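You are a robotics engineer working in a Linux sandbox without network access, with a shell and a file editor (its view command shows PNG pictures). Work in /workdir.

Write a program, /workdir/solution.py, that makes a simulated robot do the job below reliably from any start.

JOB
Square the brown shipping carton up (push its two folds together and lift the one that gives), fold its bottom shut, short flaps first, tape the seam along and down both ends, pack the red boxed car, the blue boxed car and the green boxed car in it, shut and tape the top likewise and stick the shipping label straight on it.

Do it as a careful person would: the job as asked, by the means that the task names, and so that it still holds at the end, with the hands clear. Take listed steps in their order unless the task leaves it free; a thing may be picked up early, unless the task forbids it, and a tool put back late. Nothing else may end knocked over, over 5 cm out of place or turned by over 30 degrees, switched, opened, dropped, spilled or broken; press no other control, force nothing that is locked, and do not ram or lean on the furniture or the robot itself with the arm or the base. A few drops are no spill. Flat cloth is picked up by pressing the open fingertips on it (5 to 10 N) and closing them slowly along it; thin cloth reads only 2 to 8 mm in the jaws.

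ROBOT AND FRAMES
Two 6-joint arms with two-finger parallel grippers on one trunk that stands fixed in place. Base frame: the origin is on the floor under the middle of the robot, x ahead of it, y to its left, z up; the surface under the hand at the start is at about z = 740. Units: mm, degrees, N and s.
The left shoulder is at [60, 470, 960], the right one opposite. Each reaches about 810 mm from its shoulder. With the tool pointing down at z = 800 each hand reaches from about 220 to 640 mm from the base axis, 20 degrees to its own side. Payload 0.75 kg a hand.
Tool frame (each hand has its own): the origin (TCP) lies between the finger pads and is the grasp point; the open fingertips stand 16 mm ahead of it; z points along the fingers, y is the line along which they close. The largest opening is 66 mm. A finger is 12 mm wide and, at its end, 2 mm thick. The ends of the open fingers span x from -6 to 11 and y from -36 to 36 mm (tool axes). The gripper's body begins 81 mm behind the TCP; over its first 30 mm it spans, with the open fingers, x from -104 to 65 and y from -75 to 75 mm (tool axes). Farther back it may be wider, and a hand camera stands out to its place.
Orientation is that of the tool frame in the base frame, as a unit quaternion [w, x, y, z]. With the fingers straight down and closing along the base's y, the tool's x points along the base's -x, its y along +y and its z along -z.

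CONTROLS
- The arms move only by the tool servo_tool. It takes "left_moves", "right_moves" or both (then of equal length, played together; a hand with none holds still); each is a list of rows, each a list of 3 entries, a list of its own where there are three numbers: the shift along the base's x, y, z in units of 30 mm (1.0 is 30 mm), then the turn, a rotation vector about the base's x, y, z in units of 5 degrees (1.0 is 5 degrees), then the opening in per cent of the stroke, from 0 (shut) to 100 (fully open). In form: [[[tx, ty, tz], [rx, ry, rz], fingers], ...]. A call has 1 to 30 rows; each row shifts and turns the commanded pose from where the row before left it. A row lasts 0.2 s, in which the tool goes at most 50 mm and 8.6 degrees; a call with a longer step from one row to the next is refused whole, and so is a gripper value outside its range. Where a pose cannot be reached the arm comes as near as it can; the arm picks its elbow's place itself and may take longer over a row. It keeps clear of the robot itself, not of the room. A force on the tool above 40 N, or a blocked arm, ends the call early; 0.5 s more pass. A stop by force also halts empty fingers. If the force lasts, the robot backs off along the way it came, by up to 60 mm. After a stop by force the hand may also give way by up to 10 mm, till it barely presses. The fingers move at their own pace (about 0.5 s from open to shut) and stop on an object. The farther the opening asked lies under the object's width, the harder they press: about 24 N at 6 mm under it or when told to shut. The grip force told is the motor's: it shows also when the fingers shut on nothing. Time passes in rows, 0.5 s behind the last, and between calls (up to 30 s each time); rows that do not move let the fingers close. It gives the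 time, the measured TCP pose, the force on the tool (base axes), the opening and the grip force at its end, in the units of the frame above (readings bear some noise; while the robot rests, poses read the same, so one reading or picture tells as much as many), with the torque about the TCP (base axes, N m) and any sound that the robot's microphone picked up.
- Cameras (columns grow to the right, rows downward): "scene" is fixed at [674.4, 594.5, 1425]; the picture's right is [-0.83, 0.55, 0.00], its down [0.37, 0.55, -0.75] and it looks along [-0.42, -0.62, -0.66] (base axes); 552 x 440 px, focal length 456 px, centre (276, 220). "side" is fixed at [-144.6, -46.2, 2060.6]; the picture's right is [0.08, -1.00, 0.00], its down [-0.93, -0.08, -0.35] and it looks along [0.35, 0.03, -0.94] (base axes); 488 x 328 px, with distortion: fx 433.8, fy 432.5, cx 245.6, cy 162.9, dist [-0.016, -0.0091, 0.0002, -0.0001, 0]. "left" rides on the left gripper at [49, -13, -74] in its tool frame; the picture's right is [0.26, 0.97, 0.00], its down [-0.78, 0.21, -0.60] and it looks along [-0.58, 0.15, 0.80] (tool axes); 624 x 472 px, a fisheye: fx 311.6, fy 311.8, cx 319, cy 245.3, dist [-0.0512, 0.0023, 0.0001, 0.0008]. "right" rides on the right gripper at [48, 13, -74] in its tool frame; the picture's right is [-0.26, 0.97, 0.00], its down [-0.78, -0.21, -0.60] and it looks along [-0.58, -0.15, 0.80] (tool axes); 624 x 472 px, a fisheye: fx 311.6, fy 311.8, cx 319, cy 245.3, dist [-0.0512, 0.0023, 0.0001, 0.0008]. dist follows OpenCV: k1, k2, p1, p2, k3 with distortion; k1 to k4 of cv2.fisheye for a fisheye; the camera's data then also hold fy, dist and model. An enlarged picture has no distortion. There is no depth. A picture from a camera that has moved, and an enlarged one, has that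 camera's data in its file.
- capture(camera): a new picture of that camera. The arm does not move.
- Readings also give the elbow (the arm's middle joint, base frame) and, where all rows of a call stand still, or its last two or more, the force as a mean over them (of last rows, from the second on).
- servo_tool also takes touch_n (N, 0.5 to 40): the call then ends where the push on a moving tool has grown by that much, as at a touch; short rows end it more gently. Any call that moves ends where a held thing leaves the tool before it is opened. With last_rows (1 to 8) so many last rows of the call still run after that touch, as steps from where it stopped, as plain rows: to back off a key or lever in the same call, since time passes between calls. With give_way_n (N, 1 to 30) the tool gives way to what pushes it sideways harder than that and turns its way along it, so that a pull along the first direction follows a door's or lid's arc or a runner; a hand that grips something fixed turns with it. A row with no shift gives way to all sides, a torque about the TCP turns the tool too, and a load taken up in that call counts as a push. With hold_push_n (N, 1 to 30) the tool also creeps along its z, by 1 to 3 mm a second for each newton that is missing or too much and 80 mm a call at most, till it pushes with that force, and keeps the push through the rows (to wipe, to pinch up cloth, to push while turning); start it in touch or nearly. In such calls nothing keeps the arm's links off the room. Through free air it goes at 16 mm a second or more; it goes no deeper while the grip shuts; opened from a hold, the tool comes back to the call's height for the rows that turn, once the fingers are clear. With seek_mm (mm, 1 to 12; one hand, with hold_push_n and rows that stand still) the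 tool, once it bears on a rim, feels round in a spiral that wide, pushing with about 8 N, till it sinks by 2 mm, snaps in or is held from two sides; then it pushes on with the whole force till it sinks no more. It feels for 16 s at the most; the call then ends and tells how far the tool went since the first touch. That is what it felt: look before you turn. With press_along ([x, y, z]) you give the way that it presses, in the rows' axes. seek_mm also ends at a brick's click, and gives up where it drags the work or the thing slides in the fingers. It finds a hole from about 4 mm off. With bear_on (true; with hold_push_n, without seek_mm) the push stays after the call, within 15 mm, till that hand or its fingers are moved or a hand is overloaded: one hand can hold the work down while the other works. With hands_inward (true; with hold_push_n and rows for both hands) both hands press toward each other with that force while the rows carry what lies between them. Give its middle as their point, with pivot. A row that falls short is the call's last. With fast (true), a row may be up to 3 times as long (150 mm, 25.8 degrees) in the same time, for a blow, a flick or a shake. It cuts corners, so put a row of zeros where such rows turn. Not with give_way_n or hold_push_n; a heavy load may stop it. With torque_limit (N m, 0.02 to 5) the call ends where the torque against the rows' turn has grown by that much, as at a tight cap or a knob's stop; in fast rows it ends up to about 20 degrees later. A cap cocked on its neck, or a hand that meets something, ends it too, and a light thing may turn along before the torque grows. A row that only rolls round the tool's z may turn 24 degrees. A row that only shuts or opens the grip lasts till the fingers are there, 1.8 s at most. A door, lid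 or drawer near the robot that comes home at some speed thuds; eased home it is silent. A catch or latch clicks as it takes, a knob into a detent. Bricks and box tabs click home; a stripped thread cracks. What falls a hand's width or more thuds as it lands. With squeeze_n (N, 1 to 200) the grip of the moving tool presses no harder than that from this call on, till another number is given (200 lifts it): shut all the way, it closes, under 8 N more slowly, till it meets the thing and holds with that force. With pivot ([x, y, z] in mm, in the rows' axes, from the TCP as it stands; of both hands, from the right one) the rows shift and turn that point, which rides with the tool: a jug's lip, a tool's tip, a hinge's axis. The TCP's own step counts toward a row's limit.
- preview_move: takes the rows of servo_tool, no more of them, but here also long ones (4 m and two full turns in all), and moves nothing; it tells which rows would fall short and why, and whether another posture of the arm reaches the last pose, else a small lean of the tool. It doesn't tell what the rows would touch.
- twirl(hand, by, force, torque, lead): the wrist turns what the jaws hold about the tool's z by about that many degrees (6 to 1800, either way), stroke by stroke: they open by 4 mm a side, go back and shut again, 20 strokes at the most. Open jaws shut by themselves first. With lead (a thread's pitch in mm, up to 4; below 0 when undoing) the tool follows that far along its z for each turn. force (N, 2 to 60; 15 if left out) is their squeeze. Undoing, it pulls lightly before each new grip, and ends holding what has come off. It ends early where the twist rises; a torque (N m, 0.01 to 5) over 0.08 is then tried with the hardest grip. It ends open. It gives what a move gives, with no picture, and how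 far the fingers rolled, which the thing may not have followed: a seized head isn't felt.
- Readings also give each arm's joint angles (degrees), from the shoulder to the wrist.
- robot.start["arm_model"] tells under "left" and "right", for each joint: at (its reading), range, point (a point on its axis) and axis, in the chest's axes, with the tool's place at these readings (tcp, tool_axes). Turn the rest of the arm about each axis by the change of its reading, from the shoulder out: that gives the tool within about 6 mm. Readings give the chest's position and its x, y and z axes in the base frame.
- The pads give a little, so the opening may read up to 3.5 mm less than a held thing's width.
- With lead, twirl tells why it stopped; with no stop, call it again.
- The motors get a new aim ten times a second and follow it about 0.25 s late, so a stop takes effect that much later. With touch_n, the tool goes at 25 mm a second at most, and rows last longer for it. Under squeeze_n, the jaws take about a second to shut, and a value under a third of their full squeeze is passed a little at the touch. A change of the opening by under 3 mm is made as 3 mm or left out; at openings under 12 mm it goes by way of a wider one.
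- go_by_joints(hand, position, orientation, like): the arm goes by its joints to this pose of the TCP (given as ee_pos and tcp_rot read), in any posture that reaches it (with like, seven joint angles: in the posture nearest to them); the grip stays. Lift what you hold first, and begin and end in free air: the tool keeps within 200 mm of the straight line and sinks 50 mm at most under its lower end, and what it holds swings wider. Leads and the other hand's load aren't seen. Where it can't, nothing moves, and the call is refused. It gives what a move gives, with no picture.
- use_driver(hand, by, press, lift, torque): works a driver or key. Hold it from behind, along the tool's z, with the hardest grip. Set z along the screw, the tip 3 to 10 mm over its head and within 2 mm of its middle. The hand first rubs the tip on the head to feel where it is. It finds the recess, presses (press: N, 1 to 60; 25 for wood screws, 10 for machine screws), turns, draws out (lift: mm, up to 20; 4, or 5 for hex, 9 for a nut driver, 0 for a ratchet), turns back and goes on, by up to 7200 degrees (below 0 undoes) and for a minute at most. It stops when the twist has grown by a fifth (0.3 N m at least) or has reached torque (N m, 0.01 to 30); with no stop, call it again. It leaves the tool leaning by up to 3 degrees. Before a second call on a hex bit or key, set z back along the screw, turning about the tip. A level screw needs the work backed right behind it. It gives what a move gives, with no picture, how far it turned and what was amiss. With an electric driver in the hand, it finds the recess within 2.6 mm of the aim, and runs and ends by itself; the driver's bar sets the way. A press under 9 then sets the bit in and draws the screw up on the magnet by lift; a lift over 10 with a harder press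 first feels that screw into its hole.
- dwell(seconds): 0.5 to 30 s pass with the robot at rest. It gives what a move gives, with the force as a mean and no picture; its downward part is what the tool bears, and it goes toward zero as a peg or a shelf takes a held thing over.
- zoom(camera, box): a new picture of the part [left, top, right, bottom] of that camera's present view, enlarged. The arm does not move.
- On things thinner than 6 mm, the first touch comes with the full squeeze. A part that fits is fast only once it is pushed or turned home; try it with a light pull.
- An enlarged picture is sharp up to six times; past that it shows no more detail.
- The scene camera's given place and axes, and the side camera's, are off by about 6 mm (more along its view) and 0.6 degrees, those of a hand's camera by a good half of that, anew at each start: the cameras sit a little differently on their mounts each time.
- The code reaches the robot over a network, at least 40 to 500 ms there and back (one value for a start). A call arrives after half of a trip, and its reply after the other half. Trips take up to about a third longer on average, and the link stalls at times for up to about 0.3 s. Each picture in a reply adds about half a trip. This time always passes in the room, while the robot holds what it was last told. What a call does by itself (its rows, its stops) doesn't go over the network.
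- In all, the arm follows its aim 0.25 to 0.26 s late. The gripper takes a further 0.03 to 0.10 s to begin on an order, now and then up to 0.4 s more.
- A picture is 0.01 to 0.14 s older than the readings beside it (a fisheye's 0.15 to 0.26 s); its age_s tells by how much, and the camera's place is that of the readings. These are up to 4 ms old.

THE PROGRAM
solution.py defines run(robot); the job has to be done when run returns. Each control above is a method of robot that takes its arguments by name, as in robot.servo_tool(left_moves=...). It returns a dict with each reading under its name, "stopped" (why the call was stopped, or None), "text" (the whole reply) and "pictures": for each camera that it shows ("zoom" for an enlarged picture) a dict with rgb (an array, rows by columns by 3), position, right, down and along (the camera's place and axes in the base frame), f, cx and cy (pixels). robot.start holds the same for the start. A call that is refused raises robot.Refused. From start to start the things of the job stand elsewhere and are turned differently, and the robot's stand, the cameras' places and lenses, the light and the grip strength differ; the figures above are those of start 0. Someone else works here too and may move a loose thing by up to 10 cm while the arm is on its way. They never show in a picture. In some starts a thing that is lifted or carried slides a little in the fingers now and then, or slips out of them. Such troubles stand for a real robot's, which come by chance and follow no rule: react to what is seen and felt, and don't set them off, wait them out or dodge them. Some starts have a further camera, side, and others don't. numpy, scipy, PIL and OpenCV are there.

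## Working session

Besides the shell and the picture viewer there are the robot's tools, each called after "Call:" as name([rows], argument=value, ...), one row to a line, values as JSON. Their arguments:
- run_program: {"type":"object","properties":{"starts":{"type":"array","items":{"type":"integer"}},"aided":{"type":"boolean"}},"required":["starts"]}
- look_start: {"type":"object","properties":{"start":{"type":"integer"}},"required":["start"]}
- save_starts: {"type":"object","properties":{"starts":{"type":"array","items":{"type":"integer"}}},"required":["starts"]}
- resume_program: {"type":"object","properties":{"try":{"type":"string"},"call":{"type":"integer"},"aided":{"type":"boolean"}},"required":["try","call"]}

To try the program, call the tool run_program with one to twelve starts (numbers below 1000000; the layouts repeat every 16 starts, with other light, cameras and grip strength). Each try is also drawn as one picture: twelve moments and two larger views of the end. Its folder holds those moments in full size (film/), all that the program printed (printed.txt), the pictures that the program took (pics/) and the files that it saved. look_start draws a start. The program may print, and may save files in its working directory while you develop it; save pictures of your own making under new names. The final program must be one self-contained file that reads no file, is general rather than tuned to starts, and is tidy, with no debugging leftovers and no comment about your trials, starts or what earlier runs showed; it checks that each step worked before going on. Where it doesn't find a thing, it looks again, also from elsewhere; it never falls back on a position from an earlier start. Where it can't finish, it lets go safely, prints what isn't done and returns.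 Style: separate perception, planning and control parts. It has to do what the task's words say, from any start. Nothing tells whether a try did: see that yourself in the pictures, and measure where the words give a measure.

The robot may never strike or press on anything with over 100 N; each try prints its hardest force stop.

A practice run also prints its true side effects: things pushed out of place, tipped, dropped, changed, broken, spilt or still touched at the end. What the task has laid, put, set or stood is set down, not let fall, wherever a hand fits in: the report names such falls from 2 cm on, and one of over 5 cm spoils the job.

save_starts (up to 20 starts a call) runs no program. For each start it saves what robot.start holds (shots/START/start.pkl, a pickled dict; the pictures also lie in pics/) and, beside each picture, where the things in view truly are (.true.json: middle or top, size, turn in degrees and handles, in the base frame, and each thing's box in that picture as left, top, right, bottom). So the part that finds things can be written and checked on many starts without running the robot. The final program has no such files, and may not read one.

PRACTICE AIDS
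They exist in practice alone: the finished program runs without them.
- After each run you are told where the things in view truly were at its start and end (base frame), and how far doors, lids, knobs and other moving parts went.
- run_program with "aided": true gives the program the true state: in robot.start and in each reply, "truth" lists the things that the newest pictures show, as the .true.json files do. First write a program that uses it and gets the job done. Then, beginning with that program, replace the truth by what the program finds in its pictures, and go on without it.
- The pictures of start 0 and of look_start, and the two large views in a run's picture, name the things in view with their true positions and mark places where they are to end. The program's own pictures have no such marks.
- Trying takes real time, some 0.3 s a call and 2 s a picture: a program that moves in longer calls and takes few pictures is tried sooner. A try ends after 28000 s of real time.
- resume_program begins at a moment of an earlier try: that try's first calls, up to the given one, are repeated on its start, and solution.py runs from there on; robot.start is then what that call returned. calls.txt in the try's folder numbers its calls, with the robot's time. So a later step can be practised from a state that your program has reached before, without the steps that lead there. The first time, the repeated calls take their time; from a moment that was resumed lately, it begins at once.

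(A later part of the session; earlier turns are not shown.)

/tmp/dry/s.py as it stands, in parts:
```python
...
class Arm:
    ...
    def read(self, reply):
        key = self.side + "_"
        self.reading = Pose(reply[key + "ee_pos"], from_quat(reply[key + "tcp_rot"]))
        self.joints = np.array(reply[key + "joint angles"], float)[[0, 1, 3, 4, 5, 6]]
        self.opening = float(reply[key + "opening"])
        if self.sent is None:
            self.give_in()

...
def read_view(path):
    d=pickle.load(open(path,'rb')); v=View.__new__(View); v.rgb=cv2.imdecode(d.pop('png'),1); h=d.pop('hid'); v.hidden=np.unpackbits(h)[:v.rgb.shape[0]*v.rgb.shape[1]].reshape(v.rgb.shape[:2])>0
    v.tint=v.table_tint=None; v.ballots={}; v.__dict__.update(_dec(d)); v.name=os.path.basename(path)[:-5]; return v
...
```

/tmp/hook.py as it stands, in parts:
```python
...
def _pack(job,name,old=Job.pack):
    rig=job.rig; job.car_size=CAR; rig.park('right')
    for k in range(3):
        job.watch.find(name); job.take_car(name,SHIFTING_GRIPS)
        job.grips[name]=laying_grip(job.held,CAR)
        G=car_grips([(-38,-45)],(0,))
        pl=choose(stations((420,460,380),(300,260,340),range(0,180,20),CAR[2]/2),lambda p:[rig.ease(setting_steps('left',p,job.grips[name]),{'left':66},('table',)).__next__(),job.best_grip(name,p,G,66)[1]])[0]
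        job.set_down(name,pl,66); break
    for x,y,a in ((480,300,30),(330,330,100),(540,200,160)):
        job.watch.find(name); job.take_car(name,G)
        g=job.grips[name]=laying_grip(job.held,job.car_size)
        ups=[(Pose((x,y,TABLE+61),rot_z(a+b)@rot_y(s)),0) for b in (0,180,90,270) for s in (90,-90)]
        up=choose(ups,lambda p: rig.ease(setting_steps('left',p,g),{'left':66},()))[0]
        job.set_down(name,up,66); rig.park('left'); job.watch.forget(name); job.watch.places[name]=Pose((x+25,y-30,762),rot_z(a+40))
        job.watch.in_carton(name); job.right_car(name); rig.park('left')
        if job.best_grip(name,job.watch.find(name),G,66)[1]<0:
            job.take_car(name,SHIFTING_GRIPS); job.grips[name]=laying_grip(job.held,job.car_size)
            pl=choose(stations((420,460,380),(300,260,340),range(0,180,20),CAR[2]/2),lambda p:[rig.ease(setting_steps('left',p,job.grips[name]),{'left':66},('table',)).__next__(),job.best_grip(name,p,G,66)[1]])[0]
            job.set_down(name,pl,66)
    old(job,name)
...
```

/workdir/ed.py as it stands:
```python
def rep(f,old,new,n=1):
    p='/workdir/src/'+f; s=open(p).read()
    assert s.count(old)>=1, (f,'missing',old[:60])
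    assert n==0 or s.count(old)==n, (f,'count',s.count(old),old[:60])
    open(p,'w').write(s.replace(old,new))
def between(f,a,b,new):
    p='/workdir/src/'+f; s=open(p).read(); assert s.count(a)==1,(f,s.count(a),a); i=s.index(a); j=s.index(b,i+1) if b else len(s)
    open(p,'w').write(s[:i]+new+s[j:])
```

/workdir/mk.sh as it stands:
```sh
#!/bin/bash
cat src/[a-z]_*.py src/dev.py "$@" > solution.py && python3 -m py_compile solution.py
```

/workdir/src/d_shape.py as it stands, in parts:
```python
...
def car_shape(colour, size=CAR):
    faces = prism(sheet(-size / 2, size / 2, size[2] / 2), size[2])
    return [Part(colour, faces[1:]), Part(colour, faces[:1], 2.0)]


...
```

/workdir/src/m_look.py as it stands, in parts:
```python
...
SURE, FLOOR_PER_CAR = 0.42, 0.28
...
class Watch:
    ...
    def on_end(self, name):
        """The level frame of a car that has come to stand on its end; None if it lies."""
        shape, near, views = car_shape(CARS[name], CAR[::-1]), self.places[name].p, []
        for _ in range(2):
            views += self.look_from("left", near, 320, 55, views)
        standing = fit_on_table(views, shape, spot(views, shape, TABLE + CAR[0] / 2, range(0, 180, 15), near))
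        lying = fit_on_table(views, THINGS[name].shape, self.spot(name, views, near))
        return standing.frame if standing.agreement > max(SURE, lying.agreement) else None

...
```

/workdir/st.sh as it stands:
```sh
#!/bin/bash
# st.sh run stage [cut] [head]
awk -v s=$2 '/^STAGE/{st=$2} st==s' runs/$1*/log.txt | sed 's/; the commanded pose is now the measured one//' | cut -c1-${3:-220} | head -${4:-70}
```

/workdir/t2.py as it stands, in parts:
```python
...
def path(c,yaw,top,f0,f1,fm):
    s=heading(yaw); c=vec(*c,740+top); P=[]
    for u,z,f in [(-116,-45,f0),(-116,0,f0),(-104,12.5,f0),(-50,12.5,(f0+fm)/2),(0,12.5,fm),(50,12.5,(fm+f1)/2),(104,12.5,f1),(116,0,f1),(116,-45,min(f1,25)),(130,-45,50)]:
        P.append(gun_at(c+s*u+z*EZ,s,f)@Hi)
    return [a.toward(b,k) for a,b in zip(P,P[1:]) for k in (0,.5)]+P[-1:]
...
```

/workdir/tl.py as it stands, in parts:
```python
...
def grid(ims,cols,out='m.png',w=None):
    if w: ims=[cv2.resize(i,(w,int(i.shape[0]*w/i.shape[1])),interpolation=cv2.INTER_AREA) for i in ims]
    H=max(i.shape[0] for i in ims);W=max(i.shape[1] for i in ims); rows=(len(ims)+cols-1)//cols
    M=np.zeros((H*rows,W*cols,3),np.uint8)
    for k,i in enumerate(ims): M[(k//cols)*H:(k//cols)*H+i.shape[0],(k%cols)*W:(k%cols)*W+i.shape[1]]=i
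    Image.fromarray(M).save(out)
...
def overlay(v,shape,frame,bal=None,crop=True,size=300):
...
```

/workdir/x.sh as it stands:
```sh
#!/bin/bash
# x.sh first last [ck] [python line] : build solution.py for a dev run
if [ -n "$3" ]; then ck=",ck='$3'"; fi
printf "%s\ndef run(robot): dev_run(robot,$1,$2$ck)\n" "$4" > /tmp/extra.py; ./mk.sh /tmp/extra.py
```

```bash
cd /workdir && ./st.sh 135_start126 9 200 150 | grep -v "do reach_for\|fit stayed\|chose\|rated"; python3 - <<'E'
exec(open('/workdir/tl.py').read())
grid([np.array(Image.open(f)) for f in sorted(glob.glob('/workdir/runs/135_start126/f*scene.png'))][3:27],6,w=240)
E
```

```text
STAGE 9 packing the green car call 470 clock 1156.8 cpu 1
  fit find green 0473l (550,102,762)80 d [ 2.1  0.2 -2.2] a0.54 err(0,0,0) -1 tilt0
   grip left 34 50.4 25.9N
   do lift 2269 #488 (0,1,4)
   do set_down 2279 #493 (1,-1,-1)
   do set_down 2287 #496 (2,-1,0)
  fit find green 0498l (380,341,762)-0 d [ 0.3  1.4 -0.3] a0.53 err(-4,0,0) -1 tilt0
   grip left 34 50.4 26.5N
   do lift 2269 #507 (0,0,0)
   do set_down 2279 #510 (0,0,-2)
   do set_down 2287 #513 (0,1,-1)
  vote in_carton card 0516l -0.07
  vote in_carton green 0516l -1.00
  spot green (480,300,801)30
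  fit on_end green 0518l,0520l (480,299,801)33 d [-0.4 -0.7  3.2] a0.57 err(-2,1,0) -86 tilt90
  spot green (475,285,762)60
  fit on_end green 0518l,0520l (474,283,762)60 d [-1.  -2.4 -0.2] a0.16 err(-7,-16,-40) -59 tilt90
   grip left 34 50.5 26.0N
   do lift 2269 #529 (-1,0,1)
  fit in_hand green 0530l (478,296,902)29 d [-2.3 -1.2 -5.2 -3.8] a0.63 err(-5,-3,1) 81 tilt90
   do set_down 2279 #533 (1,0,-2)
   do set_down 2287 #536 (1,0,-1)
  fit find green 0539l (479,279,762)32 d [-1.2 -0.8  0.4] a0.59 
  fit find green 0541l (479,279,762)32 d [-0.2  0.1  0. ] a0.59 
   grip left 34 50.4 26.4N
   do lift 2269 #550 (1,0,1)
   do set_down 2279 #554 (0,-2,-1)
   do set_down 2287 #557 (-2,-1,0)
  vote in_carton card 0560l -0.07
  vote in_carton green 0560l -1.00
  spot green (330,335,801)105
  fit on_end green 0562l,0564l (330,337,801)100 d [-0.5  2.1 -4.5] a0.69 err(-3,2,0) -89 tilt90
  spot green (325,345,762)110
  fit on_end green 0562l,0564l (303,372,762)128 d [-22.4  27.1  18.1] a0.15 err(-30,36,-40) -61 tilt90
   grip left 34 50.4 26.9N
   do lift 2269 #577 (1,0,0)
  fit in_hand green 0578l (331,333,903)96 d [-2.  -1.5 -3.5 -1.9] a0.90 err(-2,-4,1) 46 tilt90
   do set_down 2279 #582 (1,-1,-2)
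   do set_down 2287 #585 (0,0,-1)
  fit find green 0588l (345,370,762)100 d [ 0.2 -0.4  0. ] a0.59 err(-2,0,0) 0 tilt180
  fit find green 0590l (345,370,762)99 d [-0.4 -0.  -0.4] a0.59 err(-3,0,0) 0 tilt180
   grip left 34 50.4 26.2N
   do lift 2269 #599 (0,0,0)
   do set_down 2279 #604 (0,0,-6)
   do set_down 2287 #607 (0,0,1)
  vote in_carton card 0610l -0.07
  vote in_carton green 0610l -1.00
  spot green (540,205,801)165
  fit on_end green 0612l,0614l (543,202,801)164 d [ 2.9 -2.9 -1.4] a0.32 err(2,3,0) -17 tilt90
  spot green (515,185,762)30
  fit on_end green 0612l,0614l (522,170,762)57 d [  7.  -14.6  26.6] a0.09 err(-19,-28,-40) 56 tilt90
  fit find green 0617l (604,183,762)-175 d [ 39.3  12.8 -15.1] a0.17 err(64,-12,-40) -65 tilt94
  spot green (595,165,762)160
  fit find green 0617l (600,165,762)159 d [ 4.9 -0.1 -0.9] a0.14 err(60,-30,-41) 89 tilt94
  fit find green 0617l,0619l (589,178,762)178 d [ 23.9   8.1 -22. ] a0.04 err(47,-21,-39) 77 tilt90
  spot green (555,170,762)100
  fit find green 0617l,0619l (570,178,762)116 d [15.2  7.7 15.8] a0.09 err(28,-21,-40) 15 tilt90
  fit find green 0617l,0619l,0621l (583,189,762)-175 d [ 17.8  19.3 -15.3] a0.08 err(41,-9,-39) 84 tilt90
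  spot green (565,220,762)60
  fit find green 0617l,0619l,0621l (579,205,762)65 d [ 14.2 -15.    4.9] a0.04 err(37,6,-40) -36 tilt90
  spot green (580,230,762)60
  fit find green 0635l (566,151,762)82 d [-14.3 -79.2  21.9] a0.11 err(24,-48,-40) -78 tilt90
  spot green (560,160,762)80
  fit find green 0635l (566,152,762)82 d [ 5.6 -8.5  2. ] a0.11 err(24,-47,-40) -78 tilt90
  fit find green 0635l,0637l (579,175,762)145 d [ 13.7   4.6 -55.2] a0.18 err(37,-24,-39) -9 tilt90
  spot green (555,165,762)90
  fit find green 0635l,0637l (565,164,762)89 d [10.  -1.3 -0.6] a0.07 err(23,-35,-40) -65 tilt90
  fit find green 0635l,0637l,0639l (576,206,762)-160 d [11.3 36.1  0.4] a0.06 err(34,7,-39) 46 tilt90
  spot green (520,190,762)20
  fit find green 0635l,0637l,0639l (531,189,762)20 d [10.7 -0.8  0. ] a0.08 err(-11,-10,-40) 46 tilt90
  TROUBLE 639 the green car is not found @ _run_code:88 <module>:74 run:3157 _pack:3151 find:2030
GAVE UP Trouble('the green car is not found')
```

View /workdir/m.png

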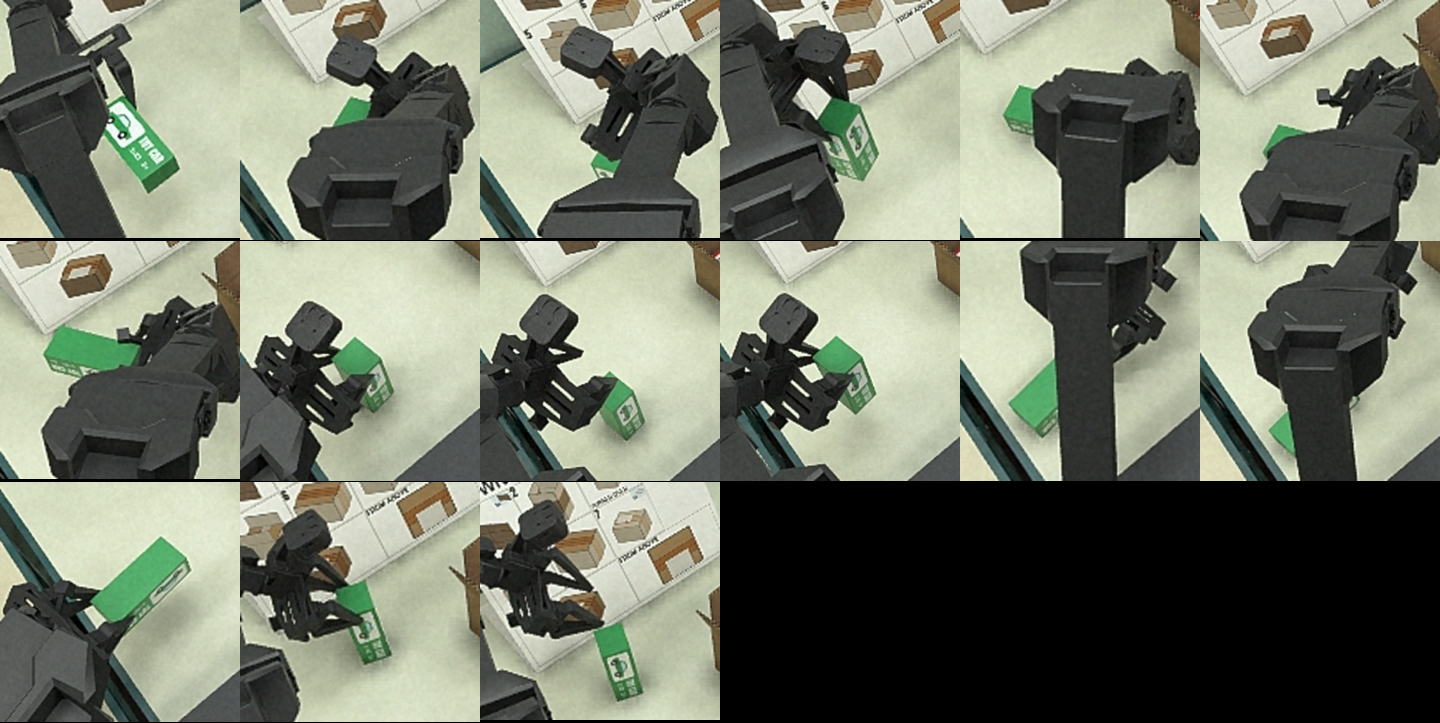

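```bash
cd /workdir && cat > /tmp/e.py <<'E'
import sys; sys.path.insert(0,'/workdir')
from ed import *
rep('m_look.py','standing.agreement > max(SURE, lying.agreement) else None','standing.agreement > max(SURE / 2, lying.agreement + 0.1) else None')
E
python3 /tmp/e.py; ./x.sh 9 9 132_start126 "$(cat /tmp/hook.py | sed 's/((480,300,30),(330,330,100),(540,200,160))/((540,200,160),(560,120,80),(280,300,10))/; s/^FILM.*//')" && echo ok
```

```text
ok
```

Call:
resume_program(try="runs/132_start126", call=470, aided=true)

```text
start 126: the program ran to its end; ended at 1613 s after 205 calls; force stops 0; side effects: none; picture: runs/136_start126/film.png
truly, at the start (base frame, mm): brown shipping carton middle [361.0, 111.0, 742.0], turned -101.0 degrees; red boxed car middle [265.0, 329.0, 761.0], turned -86.0 degrees; brown shipping carton inside top [315.0, 121.0, 816.0], turned -101.0 degrees; blue boxed car middle [458.0, 335.0, 761.0], turned -95.0 degrees; green boxed car middle [548.0, 107.0, 761.0], turned -98.0 degrees; shipping label middle [498.0, -310.0, 815.0], turned -62.0 degrees; brown shipping carton back wall middle [332.0, -31.0, 751.0], turned to 178.0 degrees (shut 90.0, open 0.0); brown shipping carton back top flap middle [421.0, -48.0, 751.0], turned to 0.0 degrees (shut 90.0, open 0.0); brown shipping carton back bottom flap middle [244.0, -13.0, 751.0], turned to 0.0 degrees (shut 90.0, open 0.0); brown shipping carton front top flap middle [449.0, 94.0, 742.0], turned to 0.0 degrees (shut 90.0, open 0.0); brown shipping carton left wall middle [366.0, 139.0, 748.0], turned to 2.0 degrees (shut 90.0, open 0.0); brown shipping carton left bottom flap middle [282.0, 155.0, 748.0], turned to 0.0 degrees (shut 90.0, open 0.0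); brown shipping carton left top flap middle [451.0, 122.0, 748.0], turned to 0.0 degrees (shut 90.0, open 0.0); brown shipping carton front bottom flap middle [273.0, 129.0, 742.0], turned to 0.0 degrees (shut 90.0, open 0.0); red tape gun middle [309.0, -312.0, 769.0], turned -73.0 degrees; label feeder middle [521.0, -297.0, 777.0], turned -62.0 degrees
truly, at the end (base frame, mm): brown shipping carton middle [388.0, -84.0, 795.0], turned -173.0 degrees; red boxed car middle [447.0, -1.0, 769.0], turned -88.0 degrees; brown shipping carton inside top [380.0, -10.0, 748.0], turned -173.0 degrees; blue boxed car middle [313.0, -20.0, 769.0], turned -77.0 degrees; green boxed car middle [381.0, -12.0, 765.0], turned 97.0 degrees; shipping label middle [498.0, -310.0, 815.0], turned -62.0 degrees; brown shipping carton back top flap middle [368.0, 77.0, 882.0], turned to -21.6 degrees (shut 90.0, open 0.0); brown shipping carton left top flap middle [480.0, 2.0, 881.0], turned to 0.1 degrees (shut 90.0, open 0.0); brown shipping carton right top flap middle [278.0, -22.0, 881.0], turned to -0.0 degrees (shut 90.0, open 0.0); brown shipping carton front top flap middle [390.0, -97.0, 883.0], turned to -20.1 degrees (shut 90.0, open 0.0); brown shipping carton back wall middle [369.0, 63.0, 795.0], turned to 90.7 degrees (shut 90.0, open 0.0); brown shipping carton left wall middle [480.0, 2.0, 795.0], turned to 89.3 degrees (shut 90.0, open 0.0); brown shipping carton right wall middle [278.0, -22.0, 795.0], turned to 89.3 degrees (shut 90.0, open 0.0); brown shipping carton back bottom flap middle [374.0, 27.0, 742.0], turned to 90.0 degrees (shut 90.0, open 0.0); brown shipping carton left bottom flap middle [443.0, -3.0, 745.0], turned to 89.7 degrees (shut 90.0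, open 0.0); brown shipping carton right bottom flap middle [314.0, -18.0, 745.0], turned to 89.7 degrees (shut 90.0, open 0.0)
truly, parts that move: brown shipping carton back wall turns from 90 (shut) to 0 (open) degrees: 178 at the start, 90.7 to 178 on the way, 90.7 at the end; brown shipping carton back top flap turns from 90 (shut) to 0 (open) degrees: 0 at the start, -21.6 to 0 on the way, -21.6 at the end; brown shipping carton back bottom flap turns from 90 (shut) to 0 (open) degrees: 0 at the start, 0 to 90 on the way, 90 at the end; brown shipping carton front top flap turns from 90 (shut) to 0 (open) degrees: 0 at the start, -20.1 to 0 on the way, -20.1 at the end; brown shipping carton left wall turns from 90 (shut) to 0 (open) degrees: 2 at the start, 2 to 89.3 on the way, 89.3 at the end; brown shipping carton left bottom flap turns from 90 (shut) to 0 (open) degrees: 0 at the start, 0 to 89.7 on the way, 89.7 at the end; brown shipping carton left top flap turns from 90 (shut) to 0 (open) degrees: 0 at the start, 0 to 0.1 on the way, 0.1 at the end; brown shipping carton front bottom flap turns from 90 (shut) to 0 (open) degrees: 0 at the start, 0 to 90 on the way, 90 at the end
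```

```bash
cd /workdir && ./st.sh 136_start126 9 200 150 | grep -v "do reach_for\|chose\|rated\|spot\|vote\|grip left"
```

```text
STAGE 9 packing the green car call 470 clock 1156.8 cpu 1
  fit find green 0473l (550,102,762)80 d [ 2.1  0.3 -2.2] a0.55 err(0,0,0) -1 tilt0
  fit stayed green 0476l (550,102,762)80 d [-0.3 -0.2  0.5] a0.86 err(-1,0,0) -0 tilt0
   do lift 2269 #483 (1,-1,1)
   do set_down 2279 #486 (1,-2,-1)
   do set_down 2287 #488 (0,-1,-1)
  fit find green 0490l (379,343,762)-1 d [-1.4  3.  -1.2] a0.51 err(-2,0,0) 1 tilt0
  fit find green 0490l (379,343,762)-2 d [-1.4 -1.9 -1.6] a0.52 err(-2,0,0) 0 tilt0
  fit stayed green 0493l (378,343,762)-1 d [-0.8 -0.2  0.5] a0.91 err(-3,0,0) 1 tilt0
   do lift 2269 #500 (0,0,0)
   do set_down 2279 #504 (1,0,-2)
   do set_down 2287 #506 (1,1,1)
  fit on_end green 0511l,0513l (541,202,801)68 d [ 0.8 -3.3 -6.9] a0.54 err(-1,0,0) 88 tilt90
  fit on_end green 0511l,0513l (516,167,762)59 d [  6.1 -17.6  28.6] a0.09 err(-26,-34,-40) 78 tilt90
  fit stayed green 0518l (540,199,801)71 d [-0.9 -3.   3.3] a0.91 err(-2,-3,0) -89 tilt90
   do lift 2269 #526 (0,1,0)
  fit in_hand green 0527l (541,200,903)70 d [-2.2 -1.2 -1.  -2.4] a0.91 err(-2,-2,2) -11 tilt90
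   do set_down 2279 #532 (2,1,0)
   do set_down 2287 #534 (1,1,2)
  fit find green 0537l (524,368,762)69 d [-0.9 -2.3 -0.9] a0.61 err(-2,1,0) 0 tilt0
  fit find green 0539l (524,368,762)70 d [0.2 0.4 0.4] a0.63 err(-2,1,0) 0 tilt0
  fit stayed green 0543l (523,366,762)70 d [-1.  -2.1  0.3] a0.89 err(-3,-1,0) 1 tilt0
   do lift 2269 #549 (1,-1,2)
   do set_down 2279 #553 (-2,-1,-3)
   do set_down 2287 #555 (0,1,2)
  fit on_end green 0560l,0562l (565,124,801)82 d [-0.4 -0.5 -7.7] a0.52 err(0,0,0) -88 tilt90
  fit on_end green 0560l,0562l (597,98,762)119 d [ 1.6 -2.3 -0.7] a0.10 err(32,-27,-40) -51 tilt90
  fit stayed green 0566l (564,120,801)82 d [-0.5 -4.2 -0.2] a0.89 err(-1,-4,0) -88 tilt90
   do lift 2269 #573 (-1,-2,3)
  fit in_hand green 0574l (566,122,899)93 d [-1.9 -1.1 -2.5 -1.8] a0.87 err(-1,-3,1) -84 tilt90
   do set_down 2279 #579 (1,0,-1)
   do set_down 2287 #581 (0,0,0)
  fit find green 0584l (524,369,762)83 d [-1.1 -1.3  1. ] a0.63 err(-3,1,0) 1 tilt0
  fit find green 0586l (524,369,762)83 d [ 0.4 -0.1 -0.3] a0.64 err(-2,1,0) 1 tilt0
  fit stayed green 0591l (524,367,762)83 d [-0.5 -1.9  0. ] a0.89 err(-3,-1,0) 1 tilt0
   do lift 2269 #598 (1,-1,0)
   do set_down 2279 #603 (0,-1,-3)
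   do set_down 2287 #605 (1,0,-1)
  fit on_end green 0610l,0612l (283,301,801)13 d [-2.  15.6 13.2] a0.71 err(-3,-1,0) -86 tilt90
  fit on_end green 0610l,0612l (267,333,762)120 d [-12.9  17.7  10.1] a0.16 err(-19,31,-40) 21 tilt90
  fit stayed green 0617l (281,300,801)11 d [-1.8 -1.1 -2. ] a0.87 err(-5,-2,0) -88 tilt90
   do lift 2269 #622 (0,-1,-1)
  fit in_hand green 0623l (282,300,903)-16 d [-1.3 -0.2 -0.2 -0.8] a0.84 err(-4,-2,1) 81 tilt90
   do set_down 2279 #628 (0,-1,-2)
   do set_down 2287 #630 (-1,-2,1)
  fit find green 0633l (434,282,762)12 d [-0.7  1.6 -0.1] a0.46 err(-1,0,0) -0 tilt0
  fit find green 0633l (434,282,762)12 d [-0.8  1.6  1.8] a0.46 err(-1,0,0) -0 tilt0
  fit stayed green 0637l (434,282,762)12 d [-0.2 -0.  -0. ] a0.80 err(-1,0,0) -0 tilt0
   do lift 2269 #642 (1,0,2)
   do set_down 2279 #646 (1,0,1)
   do set_down 2287 #648 (0,0,0)
  fit find green 0650l (380,341,762)0 d [0.2 0.7 0.4] a0.24 err(-1,0,0) 0 tilt0
  fit find green 0650l (380,341,762)0 d [0.2 0.7 0.4] a0.24 err(-1,0,0) 0 tilt0
  fit find green 0650l,0652l (380,341,762)-0 d [-0.2  1.1 -0.2] a0.42 err(-1,0,0) -0 tilt0
  fit find green 0650l,0652l (380,341,762)-0 d [-0.2  1.1 -0.2] a0.42 err(-1,0,0) -0 tilt0
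  fit stayed green 0655l (378,341,762)-0 d [-1.6 -0.4  0.2] a0.82 err(-3,0,0) -0 tilt0
   do lift 2269 #659 (0,0,1)
  fit in_hand green 0660l (378,341,860)-1 d [-0.3  0.2  0.1  0. ] a0.96 err(-4,0,0) 0 tilt0
  fit carton_stayed card 0665r (380,-10,848)7 d [ 0.9  5.5 -0.3] a0.84 
   do stow_car 2835 #666 (-2,0,-1)
  fit in_hand green 0668l (380,-13,839)97 d [ 2.3 -1.4  0.9  0.7] a0.95 err(1,1,1) 1 tilt1
   do stow_car 2838 #669 (-1,1,0)
   do stow_car 2844 #672 (-1,-1,3) (-2,-1,3)
END call 675 clock 1613.1 cpu 23
```

```bash
cd /workdir && sed -n 1,75p src/d_shape.py; python3 - <<'E'
exec(open('/workdir/tl.py').read())
ims=[]
for n in ('0650','0652','0633'):
    v=read_view(f'/workdir/runs/136_start126/v{n}left.view'); t=v.extra['places']['green car']
    ims+= [overlay(v,car_shape('green'),t,size=240),overlay(v,car_shape('green'),t,'green',size=240)]
grid(ims,6)
E
grep -h "fit find \(red\|blue\|green\) [0-9]*l (" runs/1[23]*/log.txt | sed 's/.* a\([-0-9.]*\) .*/\1/' | sort -n | awk '{a[NR]=$1} END{print NR, a[1],a[int(NR*.02)],a[int(NR*.05)],a[int(NR*.1)],a[int(NR*.25)],a[int(NR*.5)]}'
```

```text
# ---------------------------------------------------------------- perception: fitting shapes to pictures
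#
# A shape is a list of parts, painted in turn; a part is a set of flat faces of one stuff.

RING = 24
Part = namedtuple("Part", "stuff rings weight", defaults=[1.0])
Fit = namedtuple("Fit", "frame values agreement")


def ring(corners):
    """Points round a face, close enough to follow the bends of a fisheye."""
    corners = np.asarray(corners, float)
    return np.linspace(corners, np.roll(corners, -1, 0), RING // len(corners), endpoint=False, axis=1).reshape(-1, 3)


def sheet(low, high, z):
    return ring([(low[0], low[1], z), (high[0], low[1], z), (high[0], high[1], z), (low[0], high[1], z)])[None]


def disc(x, y, z, radius):
    return np.array([vec(x, y, z) + radius * heading(a) for a in np.arange(RING) * 360 / RING])[None]


def prism(top, depth, sides=4):
    """A face and the walls that hang under it."""
    upper = top[0, ::RING // sides]
    return np.concatenate([top, [ring([a, b, b - depth * EZ, a - depth * EZ])
                                 for a, b in zip(upper, np.roll(upper, 1, 0))]])


def painted(view, shape, frame, border=0):
    """Which part, counted from 1, each pixel shows within a window of the picture; and that window."""
    outlines = [view.pixels(frame.at(part.rings)) for part in shape]
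    every = np.concatenate(outlines).reshape(-1, 2)
    low = np.clip(every.min(0) - 1 - border, 0, view.size - 1).astype(int)
    high = np.clip(every.max(0) + 2 + border, low + 1, view.size).astype(int)
    canvas = np.zeros((high - low)[::-1], np.uint8)
    for number, faces in enumerate(outlines, 1):
        for face in np.int32(np.clip(faces - low, -2000, 2000) * 16):
            cv2.fillPoly(canvas, [face], number, cv2.LINE_8, 4)
    return canvas, np.s_[low[1]:high[1], low[0]:high[0]]


def support(views, shape, frame):
    """The sum of the votes of all pixels that a shape covers."""
    total = 0.0
    for view in views:
        canvas, window = painted(view, shape, frame)
        total += sum(part.weight * float(ballot(view, part.stuff)[window][canvas == number].sum())
                     for number, part in enumerate(shape, 1))
    return total


def agreement(views, shape, frame):
    """How well the pictures bear out a shape's outline: 1 where all agrees, 0 where nothing does."""
    votes, count = 0.0, 150.0
    for view in views:
        nearness = max(1.0, 160 / np.linalg.norm(view.pose.p - frame.p))
        canvas, window = painted(view, shape, frame, int(8 * nearness))
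        for stuff in {part.stuff for part in shape}:
            own = np.isin(canvas, [n for n, part in enumerate(shape, 1) if part.stuff == stuff])
            depth = (ndimage.distance_transform_edt(own) - ndimage.distance_transform_edt(~own)) / nearness
            band = (np.abs(depth) > 1.2) & (np.abs(depth) < 4.5) & own.any()
            cast = ballot(view, stuff)[window]
            inner, outer = cast[band & own], cast[band & ~own]
            told = min(np.abs(inner).sum(), np.abs(outer).sum())
            if told > 0:
                votes += told * (inner.sum() / np.abs(inner).sum() - outer.sum() / np.abs(outer).sum()) / 2
                count += told
    return votes / count


def close_up(view, shape, frame):
277 0.00 0.00 0.11 0.41 0.52 0.59
```

View /workdir/m.png

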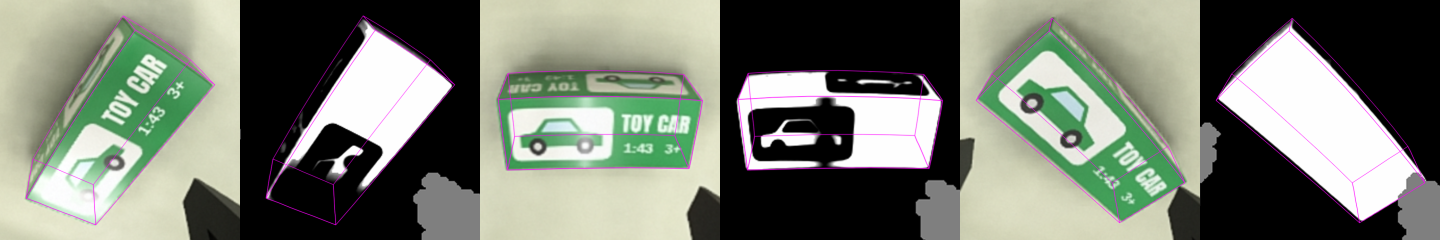

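```bash
cd /workdir && mkdir -p old/v136 && cp src/*.py old/v136/ && ./x.sh 0 99 "" && df -h /workdir | tail -1; du -sh runs
```

```text
/dev/vda        252G   11G   71G  13% /
8.7G	runs
```

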